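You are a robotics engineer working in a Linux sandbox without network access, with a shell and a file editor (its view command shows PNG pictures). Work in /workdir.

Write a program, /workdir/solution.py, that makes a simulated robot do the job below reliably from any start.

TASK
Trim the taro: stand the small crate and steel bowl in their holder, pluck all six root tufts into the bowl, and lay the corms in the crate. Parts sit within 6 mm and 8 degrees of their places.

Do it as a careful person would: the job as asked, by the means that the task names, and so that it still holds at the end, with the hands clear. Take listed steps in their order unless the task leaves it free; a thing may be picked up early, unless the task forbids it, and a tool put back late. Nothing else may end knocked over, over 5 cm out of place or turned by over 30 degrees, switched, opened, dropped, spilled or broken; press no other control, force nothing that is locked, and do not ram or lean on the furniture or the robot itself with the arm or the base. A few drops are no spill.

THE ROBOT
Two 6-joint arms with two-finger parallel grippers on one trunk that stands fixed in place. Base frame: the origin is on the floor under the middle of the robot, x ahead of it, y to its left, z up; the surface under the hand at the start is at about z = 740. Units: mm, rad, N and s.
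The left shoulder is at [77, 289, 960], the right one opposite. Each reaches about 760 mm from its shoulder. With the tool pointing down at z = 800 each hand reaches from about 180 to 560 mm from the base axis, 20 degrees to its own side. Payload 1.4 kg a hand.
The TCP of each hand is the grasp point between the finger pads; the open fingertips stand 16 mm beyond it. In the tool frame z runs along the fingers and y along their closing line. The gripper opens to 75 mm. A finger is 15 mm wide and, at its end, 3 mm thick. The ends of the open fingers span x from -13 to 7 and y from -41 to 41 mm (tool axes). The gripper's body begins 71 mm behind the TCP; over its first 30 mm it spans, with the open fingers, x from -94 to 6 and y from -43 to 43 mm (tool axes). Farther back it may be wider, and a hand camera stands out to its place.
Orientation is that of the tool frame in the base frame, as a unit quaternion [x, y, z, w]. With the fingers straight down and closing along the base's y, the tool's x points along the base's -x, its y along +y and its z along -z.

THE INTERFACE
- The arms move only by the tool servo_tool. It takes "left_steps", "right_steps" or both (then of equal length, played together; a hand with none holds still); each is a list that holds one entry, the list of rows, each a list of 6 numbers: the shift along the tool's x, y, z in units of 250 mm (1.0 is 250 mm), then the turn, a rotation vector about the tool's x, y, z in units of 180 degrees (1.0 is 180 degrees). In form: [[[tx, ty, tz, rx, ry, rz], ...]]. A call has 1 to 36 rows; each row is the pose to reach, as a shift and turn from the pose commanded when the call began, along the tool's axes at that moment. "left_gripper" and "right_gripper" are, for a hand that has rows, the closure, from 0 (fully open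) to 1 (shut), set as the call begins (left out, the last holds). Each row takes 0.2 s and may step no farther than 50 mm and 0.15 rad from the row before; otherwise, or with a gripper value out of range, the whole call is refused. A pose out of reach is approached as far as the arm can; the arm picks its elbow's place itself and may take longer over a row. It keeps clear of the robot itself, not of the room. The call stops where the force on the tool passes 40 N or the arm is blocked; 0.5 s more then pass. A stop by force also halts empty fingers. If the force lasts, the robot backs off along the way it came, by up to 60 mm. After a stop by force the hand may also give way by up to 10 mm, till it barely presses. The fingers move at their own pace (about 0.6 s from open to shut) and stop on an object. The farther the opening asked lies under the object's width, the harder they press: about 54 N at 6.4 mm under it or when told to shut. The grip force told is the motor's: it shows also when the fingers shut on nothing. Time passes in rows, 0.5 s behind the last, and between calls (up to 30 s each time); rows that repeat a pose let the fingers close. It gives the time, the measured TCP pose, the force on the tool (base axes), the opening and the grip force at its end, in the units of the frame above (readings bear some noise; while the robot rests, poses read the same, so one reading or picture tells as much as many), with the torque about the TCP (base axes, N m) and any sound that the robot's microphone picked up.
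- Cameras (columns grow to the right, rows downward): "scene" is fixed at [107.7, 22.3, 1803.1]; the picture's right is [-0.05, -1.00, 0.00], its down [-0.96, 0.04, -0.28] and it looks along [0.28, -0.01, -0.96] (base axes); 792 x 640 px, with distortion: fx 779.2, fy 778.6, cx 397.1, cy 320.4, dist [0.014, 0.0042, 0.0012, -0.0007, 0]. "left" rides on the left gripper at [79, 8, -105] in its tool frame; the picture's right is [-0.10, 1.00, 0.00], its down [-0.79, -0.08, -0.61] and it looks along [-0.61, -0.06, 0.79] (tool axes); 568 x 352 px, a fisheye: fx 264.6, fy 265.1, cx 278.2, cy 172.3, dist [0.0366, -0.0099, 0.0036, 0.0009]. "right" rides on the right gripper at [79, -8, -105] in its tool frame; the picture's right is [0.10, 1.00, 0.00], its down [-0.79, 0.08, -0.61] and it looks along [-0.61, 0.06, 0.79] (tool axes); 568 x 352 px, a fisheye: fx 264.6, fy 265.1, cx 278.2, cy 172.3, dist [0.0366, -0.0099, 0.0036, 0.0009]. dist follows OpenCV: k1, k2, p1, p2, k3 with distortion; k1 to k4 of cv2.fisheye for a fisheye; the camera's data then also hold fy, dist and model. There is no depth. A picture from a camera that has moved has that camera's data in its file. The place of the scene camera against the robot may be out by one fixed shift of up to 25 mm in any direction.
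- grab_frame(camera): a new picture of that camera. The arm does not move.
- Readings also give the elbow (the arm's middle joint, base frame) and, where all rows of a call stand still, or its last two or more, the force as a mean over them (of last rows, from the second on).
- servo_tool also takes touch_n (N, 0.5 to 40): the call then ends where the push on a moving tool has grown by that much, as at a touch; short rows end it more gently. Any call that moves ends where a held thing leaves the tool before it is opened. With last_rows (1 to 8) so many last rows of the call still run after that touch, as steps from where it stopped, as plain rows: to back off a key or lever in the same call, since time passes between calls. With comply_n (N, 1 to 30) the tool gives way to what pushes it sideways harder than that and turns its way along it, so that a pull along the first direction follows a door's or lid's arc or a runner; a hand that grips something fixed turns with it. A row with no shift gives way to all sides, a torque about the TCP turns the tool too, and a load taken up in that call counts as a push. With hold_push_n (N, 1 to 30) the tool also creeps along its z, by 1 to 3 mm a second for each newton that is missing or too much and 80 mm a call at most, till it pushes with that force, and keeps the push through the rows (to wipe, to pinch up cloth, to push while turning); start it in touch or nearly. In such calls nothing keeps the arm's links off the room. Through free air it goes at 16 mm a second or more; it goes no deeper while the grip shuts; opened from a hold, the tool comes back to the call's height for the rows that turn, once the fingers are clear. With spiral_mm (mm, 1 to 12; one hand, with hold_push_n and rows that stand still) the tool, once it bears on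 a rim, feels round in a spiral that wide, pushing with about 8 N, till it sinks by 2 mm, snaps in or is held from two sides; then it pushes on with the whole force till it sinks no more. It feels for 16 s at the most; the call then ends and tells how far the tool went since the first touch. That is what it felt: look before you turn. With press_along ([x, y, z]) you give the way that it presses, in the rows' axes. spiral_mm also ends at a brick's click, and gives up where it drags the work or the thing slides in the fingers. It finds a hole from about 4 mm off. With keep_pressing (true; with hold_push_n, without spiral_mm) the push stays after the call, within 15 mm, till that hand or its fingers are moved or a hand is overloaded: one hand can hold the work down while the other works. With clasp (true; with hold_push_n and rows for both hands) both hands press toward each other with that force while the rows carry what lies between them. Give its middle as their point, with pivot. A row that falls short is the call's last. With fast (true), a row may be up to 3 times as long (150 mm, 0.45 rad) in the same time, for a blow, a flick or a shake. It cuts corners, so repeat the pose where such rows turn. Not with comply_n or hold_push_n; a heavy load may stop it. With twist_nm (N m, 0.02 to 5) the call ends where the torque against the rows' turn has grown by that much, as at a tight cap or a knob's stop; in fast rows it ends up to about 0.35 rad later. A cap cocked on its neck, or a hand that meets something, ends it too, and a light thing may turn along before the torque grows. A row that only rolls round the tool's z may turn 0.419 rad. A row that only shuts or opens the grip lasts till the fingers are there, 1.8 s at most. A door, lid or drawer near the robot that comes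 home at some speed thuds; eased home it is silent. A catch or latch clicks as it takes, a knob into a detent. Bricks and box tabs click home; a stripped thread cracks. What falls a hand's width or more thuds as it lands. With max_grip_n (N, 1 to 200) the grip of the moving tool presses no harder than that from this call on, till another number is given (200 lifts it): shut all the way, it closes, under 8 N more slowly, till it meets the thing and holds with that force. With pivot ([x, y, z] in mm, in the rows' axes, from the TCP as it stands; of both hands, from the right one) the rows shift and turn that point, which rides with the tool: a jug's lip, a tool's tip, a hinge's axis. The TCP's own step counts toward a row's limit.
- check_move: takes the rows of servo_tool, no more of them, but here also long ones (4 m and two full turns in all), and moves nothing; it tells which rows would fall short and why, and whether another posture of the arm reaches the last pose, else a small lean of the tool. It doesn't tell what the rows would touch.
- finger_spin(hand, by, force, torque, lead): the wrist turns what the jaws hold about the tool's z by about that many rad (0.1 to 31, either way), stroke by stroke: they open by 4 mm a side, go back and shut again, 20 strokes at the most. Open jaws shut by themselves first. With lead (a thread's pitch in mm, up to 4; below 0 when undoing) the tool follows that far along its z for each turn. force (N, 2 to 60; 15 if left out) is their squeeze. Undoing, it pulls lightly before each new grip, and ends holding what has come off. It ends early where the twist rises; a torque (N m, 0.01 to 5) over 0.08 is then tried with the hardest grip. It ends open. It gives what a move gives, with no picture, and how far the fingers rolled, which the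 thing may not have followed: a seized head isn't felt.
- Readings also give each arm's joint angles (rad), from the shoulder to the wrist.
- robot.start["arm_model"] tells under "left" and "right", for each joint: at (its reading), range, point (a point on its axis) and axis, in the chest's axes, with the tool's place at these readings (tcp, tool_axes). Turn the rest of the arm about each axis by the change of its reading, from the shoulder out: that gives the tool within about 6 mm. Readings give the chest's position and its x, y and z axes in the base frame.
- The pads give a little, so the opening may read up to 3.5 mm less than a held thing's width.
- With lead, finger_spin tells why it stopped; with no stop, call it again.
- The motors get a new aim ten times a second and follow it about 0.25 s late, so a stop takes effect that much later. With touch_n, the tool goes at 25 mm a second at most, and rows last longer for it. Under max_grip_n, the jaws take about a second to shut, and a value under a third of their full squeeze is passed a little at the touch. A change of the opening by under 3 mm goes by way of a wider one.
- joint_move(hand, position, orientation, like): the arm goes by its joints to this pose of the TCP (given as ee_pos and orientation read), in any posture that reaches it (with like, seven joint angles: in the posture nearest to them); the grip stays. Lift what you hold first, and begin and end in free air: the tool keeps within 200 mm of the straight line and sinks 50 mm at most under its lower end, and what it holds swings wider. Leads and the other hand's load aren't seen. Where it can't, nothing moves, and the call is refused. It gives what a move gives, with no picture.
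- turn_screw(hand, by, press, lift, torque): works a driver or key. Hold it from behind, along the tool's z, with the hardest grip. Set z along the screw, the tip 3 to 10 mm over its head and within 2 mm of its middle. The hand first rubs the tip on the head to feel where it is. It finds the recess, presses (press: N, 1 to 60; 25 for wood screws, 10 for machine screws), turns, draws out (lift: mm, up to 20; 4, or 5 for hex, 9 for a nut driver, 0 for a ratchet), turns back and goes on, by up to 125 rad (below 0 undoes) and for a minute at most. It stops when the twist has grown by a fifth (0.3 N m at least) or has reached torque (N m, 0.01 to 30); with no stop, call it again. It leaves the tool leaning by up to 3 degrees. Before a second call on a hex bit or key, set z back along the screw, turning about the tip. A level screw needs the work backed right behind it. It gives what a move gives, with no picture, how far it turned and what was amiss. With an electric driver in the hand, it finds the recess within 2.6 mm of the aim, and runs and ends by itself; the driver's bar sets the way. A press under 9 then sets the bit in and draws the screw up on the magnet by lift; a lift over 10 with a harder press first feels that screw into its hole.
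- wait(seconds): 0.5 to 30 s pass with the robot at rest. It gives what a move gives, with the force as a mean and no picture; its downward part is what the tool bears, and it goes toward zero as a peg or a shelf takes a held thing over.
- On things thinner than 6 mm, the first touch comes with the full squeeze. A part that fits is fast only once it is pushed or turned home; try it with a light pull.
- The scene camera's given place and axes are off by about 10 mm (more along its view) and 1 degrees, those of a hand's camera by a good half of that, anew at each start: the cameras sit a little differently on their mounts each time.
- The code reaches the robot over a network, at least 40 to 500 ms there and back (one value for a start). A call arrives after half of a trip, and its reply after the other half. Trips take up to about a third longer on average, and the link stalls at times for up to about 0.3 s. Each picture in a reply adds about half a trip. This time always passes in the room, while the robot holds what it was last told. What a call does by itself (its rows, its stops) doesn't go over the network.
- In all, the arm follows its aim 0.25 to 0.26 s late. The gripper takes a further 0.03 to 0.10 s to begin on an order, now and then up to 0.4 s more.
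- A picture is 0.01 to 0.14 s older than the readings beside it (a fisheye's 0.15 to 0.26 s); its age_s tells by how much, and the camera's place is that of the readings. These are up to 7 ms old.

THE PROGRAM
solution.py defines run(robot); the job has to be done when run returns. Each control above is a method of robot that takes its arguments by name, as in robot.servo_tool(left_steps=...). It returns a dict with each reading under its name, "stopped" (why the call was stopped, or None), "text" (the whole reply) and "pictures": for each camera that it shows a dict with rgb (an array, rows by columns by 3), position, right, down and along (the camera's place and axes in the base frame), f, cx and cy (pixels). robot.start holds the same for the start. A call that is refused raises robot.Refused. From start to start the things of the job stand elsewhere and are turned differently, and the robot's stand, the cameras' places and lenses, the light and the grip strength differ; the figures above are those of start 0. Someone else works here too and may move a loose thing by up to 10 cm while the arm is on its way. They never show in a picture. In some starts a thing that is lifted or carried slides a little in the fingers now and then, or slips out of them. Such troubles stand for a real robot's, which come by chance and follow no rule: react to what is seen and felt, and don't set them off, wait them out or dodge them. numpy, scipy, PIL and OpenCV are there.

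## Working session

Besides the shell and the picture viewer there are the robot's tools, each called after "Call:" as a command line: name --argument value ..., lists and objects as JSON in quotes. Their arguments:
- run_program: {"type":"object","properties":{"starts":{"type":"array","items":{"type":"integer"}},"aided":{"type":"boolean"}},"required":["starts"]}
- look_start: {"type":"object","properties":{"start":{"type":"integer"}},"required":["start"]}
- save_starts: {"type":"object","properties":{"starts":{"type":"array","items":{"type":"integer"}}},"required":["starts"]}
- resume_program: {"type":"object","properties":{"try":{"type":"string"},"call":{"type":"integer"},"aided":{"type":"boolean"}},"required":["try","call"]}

Start 0 reads:
time: 0.0
left_ee_pos: [314.3, 109.5, 959.1]
left_orientation: [0.003, 1.0, -0.005, 0.001]
left_ft_force: [-1.4, -0.6, -0.5]
left_torque: [0.01, 0.01, 0.06]
left_finger_gap: 74.9
left_finger_force: 0.0
left_joint angles: [0.565, 0.311, 0.0, 1.55, 1.276, 1.564, 0.56]
left_elbow: [145.0, 246.0, 1210.8]
right_ee_pos: [298.9, -146.3, 1012.4]
right_orientation: [-0.003, 1.0, 0.003, -0.001]
right_ft_force: [-0.1, -0.2, 0.0]
right_torque: [-0.02, 0.01, 0.01]
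right_finger_gap: 74.9
right_finger_force: 0.1
right_joint angles: [0.496, 0.197, 0.0, 1.48, 1.463, 1.566, 0.49]
right_elbow: [123.0, -266.0, 1219.0]
chest position: [-0.0, 0.2, 960.0]
chest axes: [[1.0, -0.0002, 0.0], [0.0002, 1.0, 0.0], [0.0, 0.0, 1.0]]
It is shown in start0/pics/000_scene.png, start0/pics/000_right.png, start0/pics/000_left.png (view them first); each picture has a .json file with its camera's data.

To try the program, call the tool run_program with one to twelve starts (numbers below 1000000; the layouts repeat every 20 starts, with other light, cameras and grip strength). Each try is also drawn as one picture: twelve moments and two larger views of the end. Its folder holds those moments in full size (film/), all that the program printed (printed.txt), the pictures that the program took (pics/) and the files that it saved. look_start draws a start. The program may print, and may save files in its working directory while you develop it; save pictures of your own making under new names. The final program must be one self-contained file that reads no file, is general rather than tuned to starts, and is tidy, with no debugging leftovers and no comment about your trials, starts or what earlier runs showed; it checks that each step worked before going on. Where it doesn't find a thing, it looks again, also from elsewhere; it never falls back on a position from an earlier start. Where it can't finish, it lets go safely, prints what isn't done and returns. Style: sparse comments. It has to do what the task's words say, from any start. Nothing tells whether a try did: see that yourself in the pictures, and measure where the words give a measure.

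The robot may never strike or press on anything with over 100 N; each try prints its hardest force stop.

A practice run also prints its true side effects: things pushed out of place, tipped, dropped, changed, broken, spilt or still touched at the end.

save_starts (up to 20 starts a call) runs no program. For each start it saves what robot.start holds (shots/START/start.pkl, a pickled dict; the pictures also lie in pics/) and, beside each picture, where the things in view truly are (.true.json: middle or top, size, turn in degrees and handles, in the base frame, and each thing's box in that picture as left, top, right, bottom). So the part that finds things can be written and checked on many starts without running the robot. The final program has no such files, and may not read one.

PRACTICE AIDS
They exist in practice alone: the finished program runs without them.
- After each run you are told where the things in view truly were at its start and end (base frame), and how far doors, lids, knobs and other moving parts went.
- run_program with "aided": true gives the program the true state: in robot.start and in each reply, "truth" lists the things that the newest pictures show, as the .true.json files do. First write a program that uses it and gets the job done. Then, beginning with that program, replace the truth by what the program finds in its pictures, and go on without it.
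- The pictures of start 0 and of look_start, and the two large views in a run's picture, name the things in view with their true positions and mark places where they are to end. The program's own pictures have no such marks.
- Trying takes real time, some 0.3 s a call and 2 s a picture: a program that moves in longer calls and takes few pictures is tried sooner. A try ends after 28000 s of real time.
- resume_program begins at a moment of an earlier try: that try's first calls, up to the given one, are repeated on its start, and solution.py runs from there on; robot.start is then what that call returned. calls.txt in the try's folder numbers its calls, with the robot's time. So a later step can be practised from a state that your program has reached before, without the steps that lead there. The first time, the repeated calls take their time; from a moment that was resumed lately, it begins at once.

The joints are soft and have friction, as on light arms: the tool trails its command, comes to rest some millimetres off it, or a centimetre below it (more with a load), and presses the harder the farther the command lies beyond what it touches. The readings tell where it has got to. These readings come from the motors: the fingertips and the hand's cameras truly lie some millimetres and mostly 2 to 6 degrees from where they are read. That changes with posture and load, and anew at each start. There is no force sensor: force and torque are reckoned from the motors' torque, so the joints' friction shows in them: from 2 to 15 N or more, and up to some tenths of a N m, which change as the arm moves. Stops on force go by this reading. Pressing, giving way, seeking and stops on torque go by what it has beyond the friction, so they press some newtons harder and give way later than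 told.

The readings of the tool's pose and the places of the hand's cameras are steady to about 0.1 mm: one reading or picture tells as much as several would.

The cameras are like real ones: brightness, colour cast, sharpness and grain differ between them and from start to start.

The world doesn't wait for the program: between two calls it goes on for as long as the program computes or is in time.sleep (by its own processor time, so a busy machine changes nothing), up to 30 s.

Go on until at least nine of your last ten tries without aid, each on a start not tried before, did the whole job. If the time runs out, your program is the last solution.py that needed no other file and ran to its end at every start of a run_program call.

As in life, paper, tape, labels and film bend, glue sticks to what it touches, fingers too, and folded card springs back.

```bash
cd /workdir; ls -laR . | head -50; cat start0/pics/*.json; nproc; free -g; python3 -c "import cv2, scipy, numpy; print(cv2.__version__, scipy.__version__, numpy.__version__)"
```

```text
.:
total 16
drwxr-xr-x  4 agent agent 4096 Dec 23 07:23 .
drwxr-xr-x 22 root  root  4096 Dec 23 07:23 ..
drwxr-xr-x  2 agent agent 4096 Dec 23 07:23 pics
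drwxr-xr-x  3 agent agent 4096 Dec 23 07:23 start0

./pics:
total 8
drwxr-xr-x 2 agent agent 4096 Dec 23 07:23 .
drwxr-xr-x 4 agent agent 4096 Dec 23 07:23 ..

./start0:
total 12
drwxr-xr-x 3 agent agent 4096 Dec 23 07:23 .
drwxr-xr-x 4 agent agent 4096 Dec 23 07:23 ..
drwxr-xr-x 2 agent agent 4096 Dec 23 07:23 pics

./start0/pics:
total 1320
drwxr-xr-x 2 agent agent   4096 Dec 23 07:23 .
drwxr-xr-x 3 agent agent   4096 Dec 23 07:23 ..
-rw-r--r-- 1 agent agent    273 Jan  1  1970 000_left.json
-rw-r--r-- 1 agent agent 277446 Jan  1  1970 000_left.png
-rw-r--r-- 1 agent agent    271 Jan  1  1970 000_right.json
-rw-r--r-- 1 agent agent 283572 Jan  1  1970 000_right.png
-rw-r--r-- 1 agent agent    270 Jan  1  1970 000_scene.json
-rw-r--r-- 1 agent agent 762074 Jan  1  1970 000_scene.png
{"position": [233.9, 119.8, 1064.2], "right": [0.1032, 0.9946, -0.0097], "down": [0.7864, -0.0756, 0.6131], "along": [0.6091, -0.071, -0.7899], "f": 264.6, "cx": 278.2, "cy": 172.3, "fy": 265.1, "dist": [0.0366, -0.0099, 0.0036, 0.0009], "model": "fisheye", "age_s": 0.173}{"position": [219.6, -154.9, 1117.1], "right": [-0.1011, 0.9949, 0.0047], "down": [0.788, 0.0771, 0.6108], "along": [0.6073, 0.0655, -0.7918], "f": 264.6, "cx": 278.2, "cy": 172.3, "fy": 265.1, "dist": [0.0366, -0.0099, 0.0036, 0.0009], "model": "fisheye", "age_s": 0.21}{"position": [107.7, 22.3, 1803.1], "right": [-0.0456, -0.999, 0.0], "down": [-0.958, 0.0437, -0.2835], "along": [0.2832, -0.0129, -0.959], "f": 779.2, "cx": 397.1, "cy": 320.4, "fy": 778.6, "dist": [0.014, 0.0042, 0.0012, -0.0007, 0], "model": "radial", "age_s": 0.124}2
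               total        used        free      shared  buff/cache   available
Mem:               3           0           3           0           0           3
Swap:              0           0           0
4.12.0 1.16.1 2.3.5
```

View /workdir/start0/pics/000_scene.png

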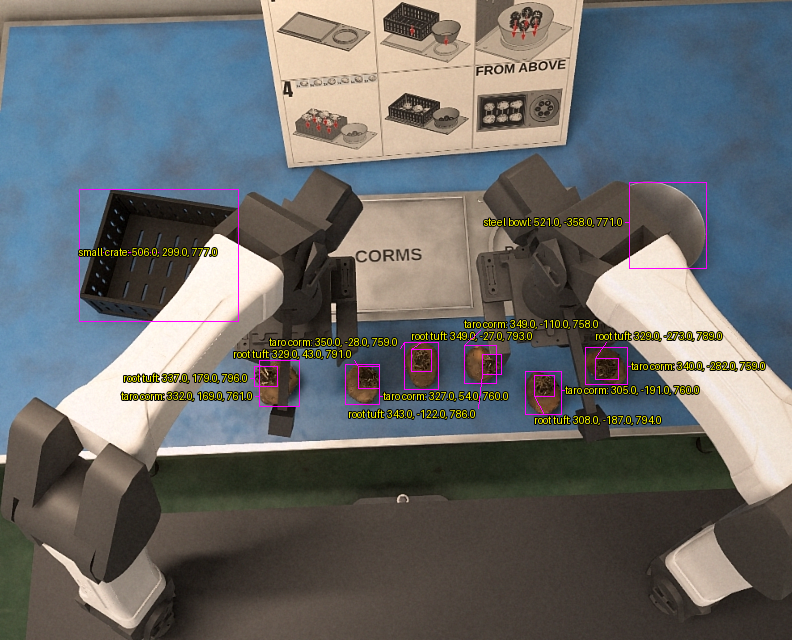

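View /workdir/start0/pics/000_right.png

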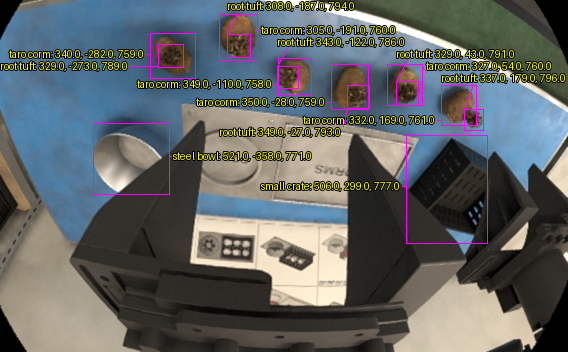

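View /workdir/start0/pics/000_left.png

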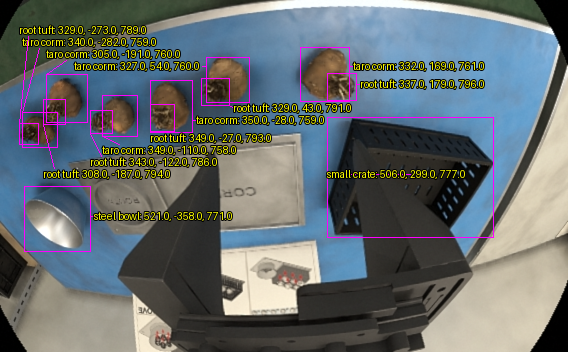

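Call:
save_starts --starts '[0,1,2,3,4,5,6,7,8,9,10,11,12,13,14,15,16,17,18,19]'

```text
shots/0: start.pkl, pics/000_scene.true.json, pics/000_right.true.json, pics/000_left.true.json
shots/1: start.pkl, pics/000_scene.true.json, pics/000_right.true.json, pics/000_left.true.json
shots/2: start.pkl, pics/000_scene.true.json, pics/000_right.true.json, pics/000_left.true.json
shots/3: start.pkl, pics/000_scene.true.json, pics/000_right.true.json, pics/000_left.true.json
shots/4: start.pkl, pics/000_scene.true.json, pics/000_right.true.json, pics/000_left.true.json
shots/5: start.pkl, pics/000_scene.true.json, pics/000_right.true.json, pics/000_left.true.json
shots/6: start.pkl, pics/000_scene.true.json, pics/000_right.true.json, pics/000_left.true.json
shots/7: start.pkl, pics/000_scene.true.json, pics/000_right.true.json, pics/000_left.true.json
shots/8: start.pkl, pics/000_scene.true.json, pics/000_right.true.json, pics/000_left.true.json
shots/9: start.pkl, pics/000_scene.true.json, pics/000_right.true.json, pics/000_left.true.json
shots/10: start.pkl, pics/000_scene.true.json, pics/000_right.true.json, pics/000_left.true.json
shots/11: start.pkl, pics/000_scene.true.json, pics/000_right.true.json, pics/000_left.true.json
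shots/12: start.pkl, pics/000_scene.true.json, pics/000_right.true.json, pics/000_left.true.json
shots/13: start.pkl, pics/000_scene.true.json, pics/000_right.true.json, pics/000_left.true.json
shots/14: start.pkl, pics/000_scene.true.json, pics/000_right.true.json, pics/000_left.true.json
shots/15: start.pkl, pics/000_scene.true.json, pics/000_right.true.json, pics/000_left.true.json
shots/16: start.pkl, pics/000_scene.true.json, pics/000_right.true.json, pics/000_left.true.json
shots/17: start.pkl, pics/000_scene.true.json, pics/000_right.true.json, pics/000_left.true.json
shots/18: start.pkl, pics/000_scene.true.json, pics/000_right.true.json, pics/000_left.true.json
shots/19: start.pkl, pics/000_scene.true.json, pics/000_right.true.json, pics/000_left.true.json
```

Call:
look_start --start 1

```text
time: 0.0
left_ee_pos: [268.5, 452.4, 980.3]
left_orientation: [-0.002, 1.0, 0.005, 0.0]
left_ft_force: [-0.1, -0.5, -0.1]
left_torque: [0.0, -0.02, -0.01]
left_finger_gap: 75.0
left_finger_force: 0.1
left_joint angles: [-0.538, 0.08, 0.0, 1.74, 1.314, 1.581, -0.534]
left_elbow: [96.1, 320.8, 1222.8]
right_ee_pos: [352.0, -177.7, 958.6]
right_orientation: [0.0, 1.0, 0.005, 0.002]
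right_ft_force: [-0.2, 0.1, 0.0]
right_torque: [0.0, 0.0, 0.02]
right_finger_gap: 75.0
right_finger_force: 0.1
right_joint angles: [0.346, 0.325, 0.0, 1.531, 1.279, 1.562, 0.346]
right_elbow: [157.9, -264.8, 1209.9]
chest position: [-0.2, 0.1, 959.8]
chest axes: [[1.0, -0.0002, 0.0], [0.0002, 1.0, 0.0], [0.0, 0.0, 1.0]]
pictures: runs/002_start1/pics/000_scene.png, runs/002_start1/pics/000_right.png, runs/002_start1/pics/000_left.png
```

```bash
cd /workdir; ls -R shots/0 runs; cat shots/0/pics/000_scene.true.json; python3 -c "
import pickle
d=pickle.load(open('shots/0/start.pkl','rb'))
for k,v in d.items():
    if k=='pictures':
        for c,p in v.items(): print(c,{a:(b if a!='rgb' else b.shape) for a,b in p.items()})
    else: print(k,':',v)
"
```

```text
runs:
002_start1

runs/002_start1:
pics

runs/002_start1/pics:
000_left.json
000_left.png
000_right.json
000_right.png
000_scene.json
000_scene.png

shots/0:
pics
start.pkl

shots/0/pics:
000_left.json
000_left.png
000_left.true.json
000_right.json
000_right.png
000_right.true.json
000_scene.json
000_scene.png
000_scene.true.json
{"time_s": 0.0, "things": [{"name": "small crate", "centre": [506.0, 299.0, 777.0], "size": [220.0, 160.0, 75.0], "yaw": -102.0, "tilt": 0, "foot_top_z": [740.0, 815.0], "box": [79, 189, 238, 321]}, {"name": "steel bowl", "centre": [521.0, -358.0, 771.0], "size": [144.0, 140.0, 63.0], "yaw": 123.0, "tilt": 0, "foot_top_z": [740.0, 803.0], "box": [629, 182, 706, 268]}, {"name": "taro corm", "centre": [332.0, 169.0, 761.0], "size": [61.0, 49.0, 46.0], "yaw": -31.0, "tilt": 22, "foot_top_z": [728.0, 795.0], "box": [259, 360, 299, 406]}, {"name": "root tuft", "centre": [337.0, 179.0, 796.0], "size": [26.0, 26.0, 27.0], "yaw": -31.0, "tilt": 22, "foot_top_z": [778.0, 815.0], "box": [254, 366,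 277, 386]}, {"name": "taro corm", "centre": [327.0, 54.0, 760.0], "size": [55.0, 46.0, 42.0], "yaw": 15.0, "tilt": 21, "foot_top_z": [731.0, 788.0], "box": [345, 364, 379, 404]}, {"name": "root tuft", "centre": [329.0, 43.0, 791.0], "size": [27.0, 26.0, 24.0], "yaw": 15.0, "tilt": 21, "foot_top_z": [775.0, 807.0], "box": [358, 366, 379, 388]}, {"name": "taro corm", "centre": [350.0, -28.0, 759.0], "size": [65.0, 47.0, 42.0], "yaw": 2.0, "tilt": 7, "foot_top_z": [734.0, 784.0], "box": [404, 342, 438, 389]}, {"name": "root tuft", "centre": [349.0, -27.0, 793.0], "size": [26.0, 25.0, 26.0], "yaw": 2.0, "tilt": 7, "foot_top_z": [779.0, 808.0], "box": [411, 349, 431, 371]}, {"name": "taro corm", "centre": [349.0, -110.0, 758.0], "size": [52.0, 42.0, 38.0], "yaw": 5.0, "tilt": 22, "foot_top_z": [727.0, 788.0], "box": [464, 345, 496, 383]}, {"name": "root tuft", "centre": [343.0, -122.0, 786.0], "size": [26.0, 24.0, 24.0], "yaw": 5.0, "tilt": 22, "foot_top_z": [768.0, 804.0], "box": [482, 354, 501, 374]}, {"name": "taro corm", "centre": [305.0, -191.0, 760.0], "size": [58.0, 46.0, 42.0], "yaw": -175.0, "tilt": 5, "foot_top_z": [737.0, 783.0], "box": [525, 371, 561, 414]}, {"name": "root tuft", "centre": [308.0, -187.0, 794.0], "size": [24.0, 25.0, 25.0], "yaw": -175.0, "tilt": 5, "foot_top_z": [780.0, 807.0], "box": [534, 375, 554, 396]}, {"name": "taro corm", "centre": [340.0, -282.0, 759.0], "size": [63.0, 45.0, 41.0], "yaw": 47.0, "tilt": 28, "foot_top_z": [729.0, 789.0], "box": [585, 347, 627, 384]}, {"name": "root tuft", "centre": [329.0, -273.0, 789.0], "size": [26.0, 26.0, 26.0], "yaw": 47.0, "tilt": 28, "foot_top_z": [771.0, 807.0], "box": [595, 358, 618, 379]}]}stopped : None
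text : time: 0.0
left_ee_pos: [314.3, 109.5, 959.1]
left_orientation: [0.003, 1.0, -0.005, 0.001]
left_ft_force: [-1.4, -0.6, -0.5]
left_torque: [0.01, 0.01, 0.06]
left_finger_gap: 74.9
left_finger_force: 0.0
left_joint angles: [0.565, 0.311, 0.0, 1.55, 1.276, 1.564, 0.56]
left_elbow: [145.0, 246.0, 1210.8]
right_ee_pos: [298.9, -146.3, 1012.4]
right_orientation: [-0.003, 1.0, 0.003, -0.001]
right_ft_force: [-0.1, -0.2, 0.0]
right_torque: [-0.02, 0.01, 0.01]
right_finger_gap: 74.9
right_finger_force: 0.1
right_joint angles: [0.496, 0.197, 0.0, 1.48, 1.463, 1.566, 0.49]
right_elbow: [123.0, -266.0, 1219.0]
chest position: [-0.0, 0.2, 960.0]
chest axes: [[1.0, -0.0002, 0.0], [0.0002, 1.0, 0.0], [0.0, 0.0, 1.0]]
time : 0.0
left_ee_pos : [314.3, 109.5, 959.1]
left_orientation : [0.003, 1.0, -0.005, 0.001]
left_ft_force : [-1.4, -0.6, -0.5]
left_torque : [0.01, 0.01, 0.06]
left_finger_gap : 74.9
left_finger_force : 0.0
left_joint angles : [0.565, 0.311, 0.0, 1.55, 1.276, 1.564, 0.56]
left_elbow : [145.0, 246.0, 1210.8]
right_ee_pos : [298.9, -146.3, 1012.4]
right_orientation : [-0.003, 1.0, 0.003, -0.001]
right_ft_force : [-0.1, -0.2, 0.0]
right_torque : [-0.02, 0.01, 0.01]
right_finger_gap : 74.9
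right_finger_force : 0.1
right_joint angles : [0.496, 0.197, 0.0, 1.48, 1.463, 1.566, 0.49]
right_elbow : [123.0, -266.0, 1219.0]
chest position : [-0.0, 0.2, 960.0]
chest axes : [[1.0, -0.0002, 0.0], [0.0002, 1.0, 0.0], [0.0, 0.0, 1.0]]
scene {'position': array([ 107.7,   22.3, 1803.1]), 'right': array([-0.0456, -0.999 ,  0.    ]), 'down': array([-0.958 ,  0.0437, -0.2835]), 'along': array([ 0.2832, -0.0129, -0.959 ]), 'f': 779.2, 'cx': 397.1, 'cy': 320.4, 'fy': 778.6, 'dist': array([ 0.014 ,  0.0042,  0.0012, -0.0007,  0.    ]), 'model': 'radial', 'age_s': 0.124, 'rgb': (640, 792, 3)}
right {'position': array([ 219.6, -154.9, 1117.1]), 'right': array([-0.1011,  0.9949,  0.0047]), 'down': array([0.788 , 0.0771, 0.6108]), 'along': array([ 0.6073,  0.0655, -0.7918]), 'f': 264.6, 'cx': 278.2, 'cy': 172.3, 'fy': 265.1, 'dist': array([ 0.0366, -0.0099,  0.0036,  0.0009]), 'model': 'fisheye', 'age_s': 0.21, 'rgb': (352, 568, 3)}
left {'position': array([ 233.9,  119.8, 1064.2]), 'right': array([ 0.1032,  0.9946, -0.0097]), 'down': array([ 0.7864, -0.0756,  0.6131]), 'along': array([ 0.6091, -0.071 , -0.7899]), 'f': 264.6, 'cx': 278.2, 'cy': 172.3, 'fy': 265.1, 'dist': array([ 0.0366, -0.0099,  0.0036,  0.0009]), 'model': 'fisheye', 'age_s': 0.173, 'rgb': (352, 568, 3)}
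arm_model : {'left': {'at': [0.56479, 0.31015, 0.0, 1.54933, 1.27584, 1.56312, 0.56008], 'range': [[-2.58309, 3.01942], [-1.53589, 2.05949], [0.0, 0.0], [0.03491, 3.05433], [-1.53589, 1.53589], [0.03491, 3.10669], [-2.05949, 2.05949]], 'point': [[60.0, 300.0, -40.9], [76.9, 289.3, 0.0], [76.9, 289.3, 0.0], [144.9, 246.2, 251.4], [357.8, 111.3, 239.2], [391.5, 89.9, 165.4], [358.2, 110.7, 129.9]], 'axis': [[0.0, 0.0, -1.0], [0.5352, 0.8447, 0.0], [0.0, 0.0, 0.0], [0.5352, 0.8447, 0.0], [0.5352, 0.8447, 0.0], [0.8447, -0.5352, 0.0063], [-0.0012, 0.0098, 1.0]], 'slides': [False, False, False, False, False, False, False], 'tcp': [314.4, 109.7, -1.1], 'tool_axes': [[-1.0, 0.0047, -0.0013], [0.0047, 0.9999, -0.0098], [0.0012, -0.0098, -1.0]]}, 'right': {'at': [0.49585, 0.19792, 0.0, 1.47934, 1.46311, 1.56608, 0.49114], 'range': [[-2.58309, 3.01942], [-1.53589, 2.05949], [0.0, 0.0], [0.03491, 3.05433], [-1.53589, 1.53589], [0.03491, 3.10669], [-2.05949, 2.05949]], 'point': [[60.0, -300.0, -40.9], [77.6, -290.5, 0.0], [77.6, -290.5, 0.0], [123.2, -265.8, 258.8], [343.1, -146.8, 292.5], [378.0, -128.0, 218.5], [343.2, -146.7, 183.2]], 'axis': [[0.0, 0.0, 1.0], [-0.4757, 0.8796, 0.0], [0.0, 0.0, 0.0], [-0.4757, 0.8796, 0.0], [-0.4757, 0.8796, 0.0], [-0.8796, -0.4757, -0.0012], [-0.0011, 0.0046, -1.0]], 'slides': [False, False, False, False, False, False, False], 'tcp': [299.0, -146.3, 52.2], 'tool_axes': [[-1.0, -0.0047, 0.0011], [-0.0047, 1.0, 0.0046], [-0.0011, 0.0046, -1.0]]}}
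```

View /workdir/runs/002_start1/pics/000_scene.png

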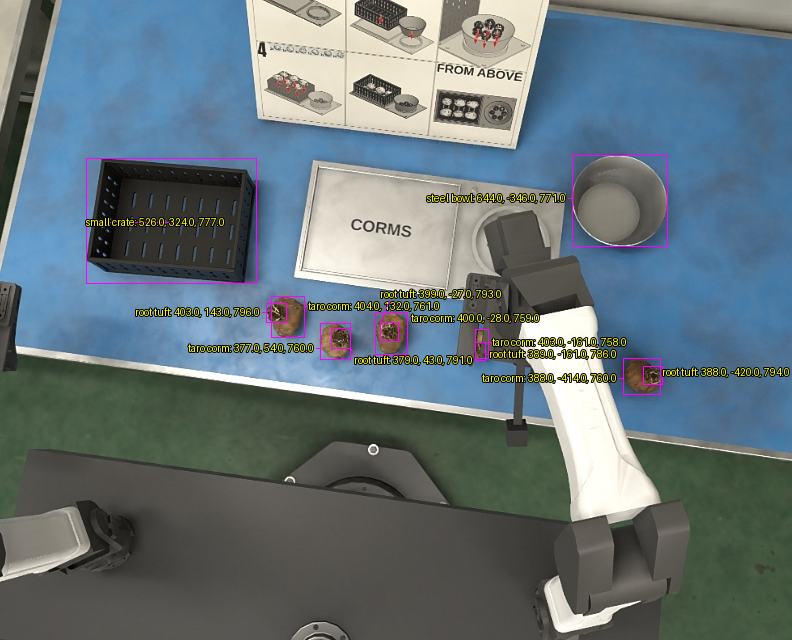

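```bash
cd /workdir; mkdir -p tmp; cat > tmp/mont.py <<'E'
import cv2, numpy as np, pickle, json
for g in range(0,20,6):
    ims=[]
    for s in range(g,min(g+6,20)):
        d=pickle.load(open(f'shots/{s}/start.pkl','rb'))
        im=d['pictures']['scene']['rgb'][:,:,::-1].copy()
        cv2.putText(im,str(s),(10,40),0,1.2,(0,255,255),2)
        ims.append(cv2.resize(im,(660,533),interpolation=cv2.INTER_AREA))
    while len(ims)<6: ims.append(np.zeros_like(ims[0]))
    cv2.imwrite(f'tmp/m{g}.png',np.vstack([np.hstack(ims[:3]),np.hstack(ims[3:])]))
for s in range(20):
    d=pickle.load(open(f'shots/{s}/start.pkl','rb'))
    th={}
    for c in ['scene','left','right']:
        for t in json.load(open(f'shots/{s}/pics/000_{c}.true.json'))['things']:
            th[(t['name'],tuple(t['centre']))]=t
    print('START',s,d['pictures']['scene']['position'],d['pictures']['scene']['rgb'].shape,d['pictures']['scene']['f'],d['chest position'])
    for n in ['small crate','steel bowl']:
        for k,t in th.items():
            if k[0]==n: print('  ',n,t['centre'],t['size'],t['yaw'])
    print('   corms',[(t['centre'],t['size'],t['yaw'],t['tilt']) for k,t in th.items() if k[0]=='taro corm'])
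    print('   other',set(k[0] for k in th)-{'small crate','steel bowl','taro corm','root tuft'})
E
python3 tmp/mont.py | sed 's/\.0,/,/g; s/\.0]/]/g'
```

```text
START 0 [ 107.7   22.3 1803.1] (640, 792, 3) 779.2 [-0, 0.2, 960]
   small crate [506, 299, 777] [220, 160, 75] -102.0
   steel bowl [521, -358, 771] [144, 140, 63] 123.0
   corms [([332, 169, 761], [61, 49, 46], -31, 22), ([327, 54, 760], [55, 46, 42], 15, 21), ([350, -28, 759], [65, 47, 42], 2, 7), ([349, -110, 758], [52, 42, 38], 5, 22), ([305, -191, 760], [58, 46, 42], -175, 5), ([340, -282, 759], [63, 45, 41], 47, 28)]
   other set()
START 1 [ 251.3  -51.  1865. ] (640, 792, 3) 746.5 [-0.2, 0.1, 959.8]
   small crate [526, 324, 777] [220, 160, 75] 93.0
   steel bowl [644, -346, 771] [144, 140, 63] -33.0
   corms [([404, 132, 761], [61, 49, 46], -3, 22), ([377, 54, 760], [55, 46, 42], 15, 21), ([400, -28, 759], [65, 47, 42], 2, 7), ([403, -161, 758], [52, 42, 38], -61, 22), ([388, -414, 760], [58, 46, 42], 40, 5), ([431, -320, 759], [63, 45, 41], -3, 28)]
   other set()
START 2 [  25.5 -683.2 1482.9] (640, 792, 3) 661.7 [-0.1, 0, 959.9]
   small crate [545, 363, 777] [220, 160, 75] -12.0
   steel bowl [480, -404, 771] [144, 140, 63] 130.0
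   corms [([320, 213, 761], [61, 49, 46], -30, 22), ([327, 104, 760], [55, 46, 42], 15, 21), ([350, 22, 759], [65, 47, 42], 2, 7), ([391, -65, 758], [52, 42, 38], -10, 22), ([339, -136, 760], [58, 46, 42], -4, 5), ([366, -230, 759], [63, 45, 41], 6, 28)]
   other set()
START 3 [  50.4   68.3 1857.6] (640, 792, 3) 696.3 [0, -0.2, 959.9]
   small crate [521, 341, 777] [220, 160, 75] 100.0
   steel bowl [466, -490, 771] [144, 140, 63] 109.0
   corms [([329, 210, 761], [61, 49, 46], -23, 22), ([277, 54, 760], [55, 46, 42], 15, 21), ([300, -28, 759], [65, 47, 42], 2, 7), ([333, -138, 758], [52, 42, 38], 2, 22), ([380, -310, 760], [58, 46, 42], 15, 5), ([278, -304, 759], [63, 45, 41], 9, 28)]
   other {'leaflet'}
START 4 [ 229.5   63.5 1825.6] (640, 792, 3) 639.1 [0, -0, 960]
   small crate [657, 242, 777] [220, 160, 75] -16.0
   steel bowl [570, -384, 771] [144, 140, 63] 79.0
   corms [([477, 135, 761], [61, 49, 46], -17, 22), ([427, 4, 760], [55, 46, 42], 15, 21), ([450, -78, 759], [65, 47, 42], 2, 7), ([469, -165, 758], [52, 42, 38], -19, 22), ([480, -241, 760], [58, 46, 42], 4, 5), ([427, -359, 759], [63, 45, 41], 37, 28)]
   other set()
START 5 [ -86.7  798.  1138.2] (640, 792, 3) 853.4 [-0.1, -0.1, 960]
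   small crate [523, 374, 777] [220, 160, 75] -19.0
   steel bowl [612, -462, 771] [144, 140, 63] -48.0
   corms [([410, 151, 761], [61, 49, 46], -20, 22), ([427, 54, 760], [55, 46, 42], 15, 21), ([450, -28, 759], [65, 47, 42], 2, 7), ([413, -101, 758], [52, 42, 38], -13, 22), ([396, -189, 760], [58, 46, 42], 79, 5), ([421, -273, 759], [63, 45, 41], 4, 28)]
   other set()
START 6 [  56.3  113.3 1831.4] (640, 792, 3) 800.3 [-0.1, 0.1, 960.1]
   small crate [503, 250, 777] [220, 160, 75] 114.0
   steel bowl [532, -476, 771] [144, 140, 63] 113.0
   corms [([390, 65, 761], [61, 49, 46], -3, 22), ([327, -46, 760], [55, 46, 42], 15, 21), ([350, -128, 759], [65, 47, 42], 2, 7), ([309, -235, 758], [52, 42, 38], -34, 22), ([406, -287, 761], [58, 46, 42], -7, 5), ([334, -378, 759], [63, 45, 41], -13, 28)]
   other {'leaflet'}
START 7 [ 178.7 -278.  1834.8] (640, 792, 3) 726.6 [0.2, -0, 959.9]
   small crate [522, 288, 777] [220, 160, 75] -137.0
   steel bowl [536, -518, 771] [144, 140, 63] 172.0
   corms [([432, 96, 761], [61, 49, 46], -24, 22), ([377, 4, 760], [55, 46, 42], 15, 21), ([400, -78, 759], [65, 47, 42], 2, 7), ([368, -163, 758], [52, 42, 38], -25, 22), ([593, -357, 760], [58, 46, 42], -54, 5), ([484, -351, 759], [63, 45, 41], 28, 28)]
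   other set()
START 8 [ 115.2 -366.  2223.8] (640, 792, 3) 843.0 [-0, 0.1, 960.1]
   small crate [585, 366, 777] [220, 160, 75] 47.0
   steel bowl [753, -477, 771] [144, 140, 63] 50.0
   corms [([519, 164, 761], [61, 49, 46], 27, 22), ([427, 54, 760], [55, 46, 42], 15, 21), ([450, -28, 759], [65, 47, 42], 2, 7), ([454, -218, 758], [52, 42, 38], -8, 22), ([536, -338, 760], [58, 46, 42], -108, 5), ([433, -315, 759], [63, 45, 41], 19, 28)]
   other set()
START 9 [  34.8 -171.5 1818.4] (640, 792, 3) 730.3 [0, -0, 960.1]
   small crate [368, 500, 777] [220, 160, 75] -67.0
   steel bowl [360, -319, 771] [144, 140, 63] -170.0
   corms [([206, 259, 761], [61, 49, 46], -12, 22), ([227, 154, 760], [55, 46, 42], 15, 21), ([250, 72, 759], [65, 47, 42], 2, 7), ([281, -48, 758], [52, 42, 38], -4, 22), ([204, -325, 760], [58, 46, 42], -179, 5), ([231, -162, 759], [63, 45, 41], 15, 28)]
   other {'leaflet'}
START 10 [ 325.6   54.6 1848.9] (640, 792, 3) 607.5 [0, 0.2, 960.2]
   small crate [657, 372, 777] [220, 160, 75] -84.0
   steel bowl [627, -356, 771] [144, 140, 63] -158.0
   corms [([519, 198, 761], [61, 49, 46], -15, 22), ([427, 54, 760], [55, 46, 42], 15, 21), ([450, -28, 759], [65, 47, 42], 2, 7), ([491, -109, 758], [52, 42, 38], -9, 22), ([437, -396, 760], [58, 46, 42], 148, 5), ([435, -225, 759], [63, 45, 41], 45, 28)]
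   other set()
START 11 [ 146.    60.6 1862.9] (640, 792, 3) 807.4 [0.2, 0.1, 960.2]
   small crate [380, 252, 777] [220, 160, 75] -103.0
   steel bowl [526, -451, 771] [144, 140, 63] 137.0
   corms [([384, 76, 761], [61, 49, 46], 0, 22), ([277, -46, 760], [55, 46, 42], 15, 21), ([300, -128, 759], [65, 47, 42], 2, 7), ([283, -205, 758], [52, 42, 38], -32, 22), ([254, -284, 760], [58, 46, 42], 0, 5), ([347, -375, 759], [63, 45, 41], -12, 28)]
   other {'leaflet'}
START 12 [ -41.  -160.  2127.2] (640, 792, 3) 847.6 [-0, -0.1, 960]
   small crate [481, 358, 777] [220, 160, 75] 42.0
   steel bowl [432, -458, 771] [144, 140, 63] 22.0
   corms [([500, 162, 761], [61, 49, 46], 24, 22), ([377, 54, 760], [55, 46, 42], 15, 21), ([400, -28, 759], [65, 47, 42], 2, 7), ([403, -119, 758], [52, 42, 38], -48, 22), ([541, -292, 760], [58, 46, 42], 136, 4), ([435, -308, 759], [63, 45, 41], 0, 28)]
   other set()
START 13 [ 235.  -216.7 1913.4] (640, 792, 3) 663.1 [0.1, -0.2, 960.1]
   small crate [487, 381, 777] [220, 160, 75] 115.0
   steel bowl [502, -532, 771] [144, 140, 63] -103.0
   corms [([470, 156, 761], [61, 49, 46], -4, 22), ([327, 54, 760], [55, 46, 42], 15, 21), ([350, -28, 759], [65, 47, 42], 2, 7), ([402, -215, 758], [52, 42, 38], 0, 22), ([510, -326, 760], [58, 46, 42], 21, 5), ([322, -305, 759], [63, 45, 41], 17, 28)]
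   other set()
START 14 [ 236.   -97.6 1835.9] (640, 792, 3) 670.6 [0.1, -0, 960]
   small crate [485, 322, 777] [220, 160, 75] -167.0
   steel bowl [554, -432, 771] [144, 140, 63] -7.0
   corms [([473, 150, 761], [61, 49, 46], -4, 22), ([377, 54, 760], [55, 46, 42], 15, 21), ([400, -28, 759], [65, 47, 42], 2, 7), ([350, -104, 758], [52, 42, 38], -24, 22), ([503, -301, 760], [58, 46, 42], 33, 5), ([396, -284, 759], [63, 45, 41], 52, 28)]
   other set()
START 15 [  21.2  107.7 1815.4] (640, 792, 3) 678.7 [0.1, -0, 959.8]
   small crate [449, 298, 777] [220, 160, 75] 81.0
   steel bowl [476, -452, 771] [144, 140, 63] 99.0
   corms [([263, 157, 761], [61, 49, 46], -5, 22), ([277, 54, 760], [55, 46, 42], 15, 21), ([300, -28, 759], [65, 47, 42], 2, 7), ([348, -166, 758], [52, 42, 38], -33, 22), ([295, -402, 760], [58, 46, 42], 63, 5), ([405, -296, 759], [63, 45, 41], -1, 28)]
   other {'leaflet'}
START 16 [ 115.  -120.5 2153.8] (640, 792, 3) 853.4 [-0, -0, 960.1]
   small crate [510, 470, 777] [220, 160, 75] -8.0
   steel bowl [485, -331, 771] [144, 140, 63] -168.0
   corms [([462, 268, 761], [61, 49, 46], -41, 22), ([377, 154, 760], [55, 46, 42], 15, 21), ([400, 72, 759], [65, 47, 42], 2, 7), ([438, -18, 758], [52, 42, 38], -21, 22), ([374, -94, 760], [58, 46, 42], 2, 5), ([401, -183, 759], [63, 45, 41], 33, 28)]
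   other set()
START 17 [ 304.1 -306.3 1792.9] (640, 792, 3) 606.7 [-0.2, 0.1, 960.1]
   small crate [668, 341, 777] [220, 160, 75] -180.0
   steel bowl [562, -443, 771] [144, 140, 63] -164.0
   corms [([422, 152, 761], [61, 49, 46], -40, 22), ([427, 54, 760], [55, 46, 42], 15, 21), ([450, -28, 759], [65, 47, 42], 2, 7), ([458, -198, 758], [52, 42, 38], 0, 22), ([554, -291, 760], [58, 46, 42], 15, 9), ([414, -318, 759], [63, 45, 41], 5, 28)]
   other set()
START 18 [ 230.4 -157.5 1814.8] (640, 792, 3) 689.4 [-0.1, 0, 960.1]
   small crate [457, 263, 777] [220, 160, 75] -132.0
   steel bowl [488, -427, 771] [144, 140, 63] 89.0
   corms [([318, 55, 761], [61, 49, 46], 2, 22), ([327, -46, 760], [55, 46, 42], 15, 21), ([350, -128, 759], [65, 47, 42], 2, 7), ([309, -258, 758], [52, 42, 38], -17, 22), ([349, -522, 760], [58, 46, 42], 38, 5), ([312, -416, 759], [63, 45, 41], 36, 28)]
   other set()
START 19 [ 220.1 -204.2 1801.4] (640, 792, 3) 699.4 [-0.2, -0, 960.1]
   small crate [715, 248, 777] [220, 160, 75] 67.0
   steel bowl [543, -499, 771] [144, 140, 63] -140.0
   corms [([447, 138, 761], [61, 49, 46], 6, 22), ([427, 4, 760], [55, 46, 42], 15, 21), ([450, -78, 759], [65, 47, 42], 2, 7), ([482, -225, 758], [52, 42, 38], -38, 22), ([386, -432, 760], [58, 46, 42], -23, 5), ([441, -323, 759], [63, 45, 41], -12, 28)]
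   other set()
```

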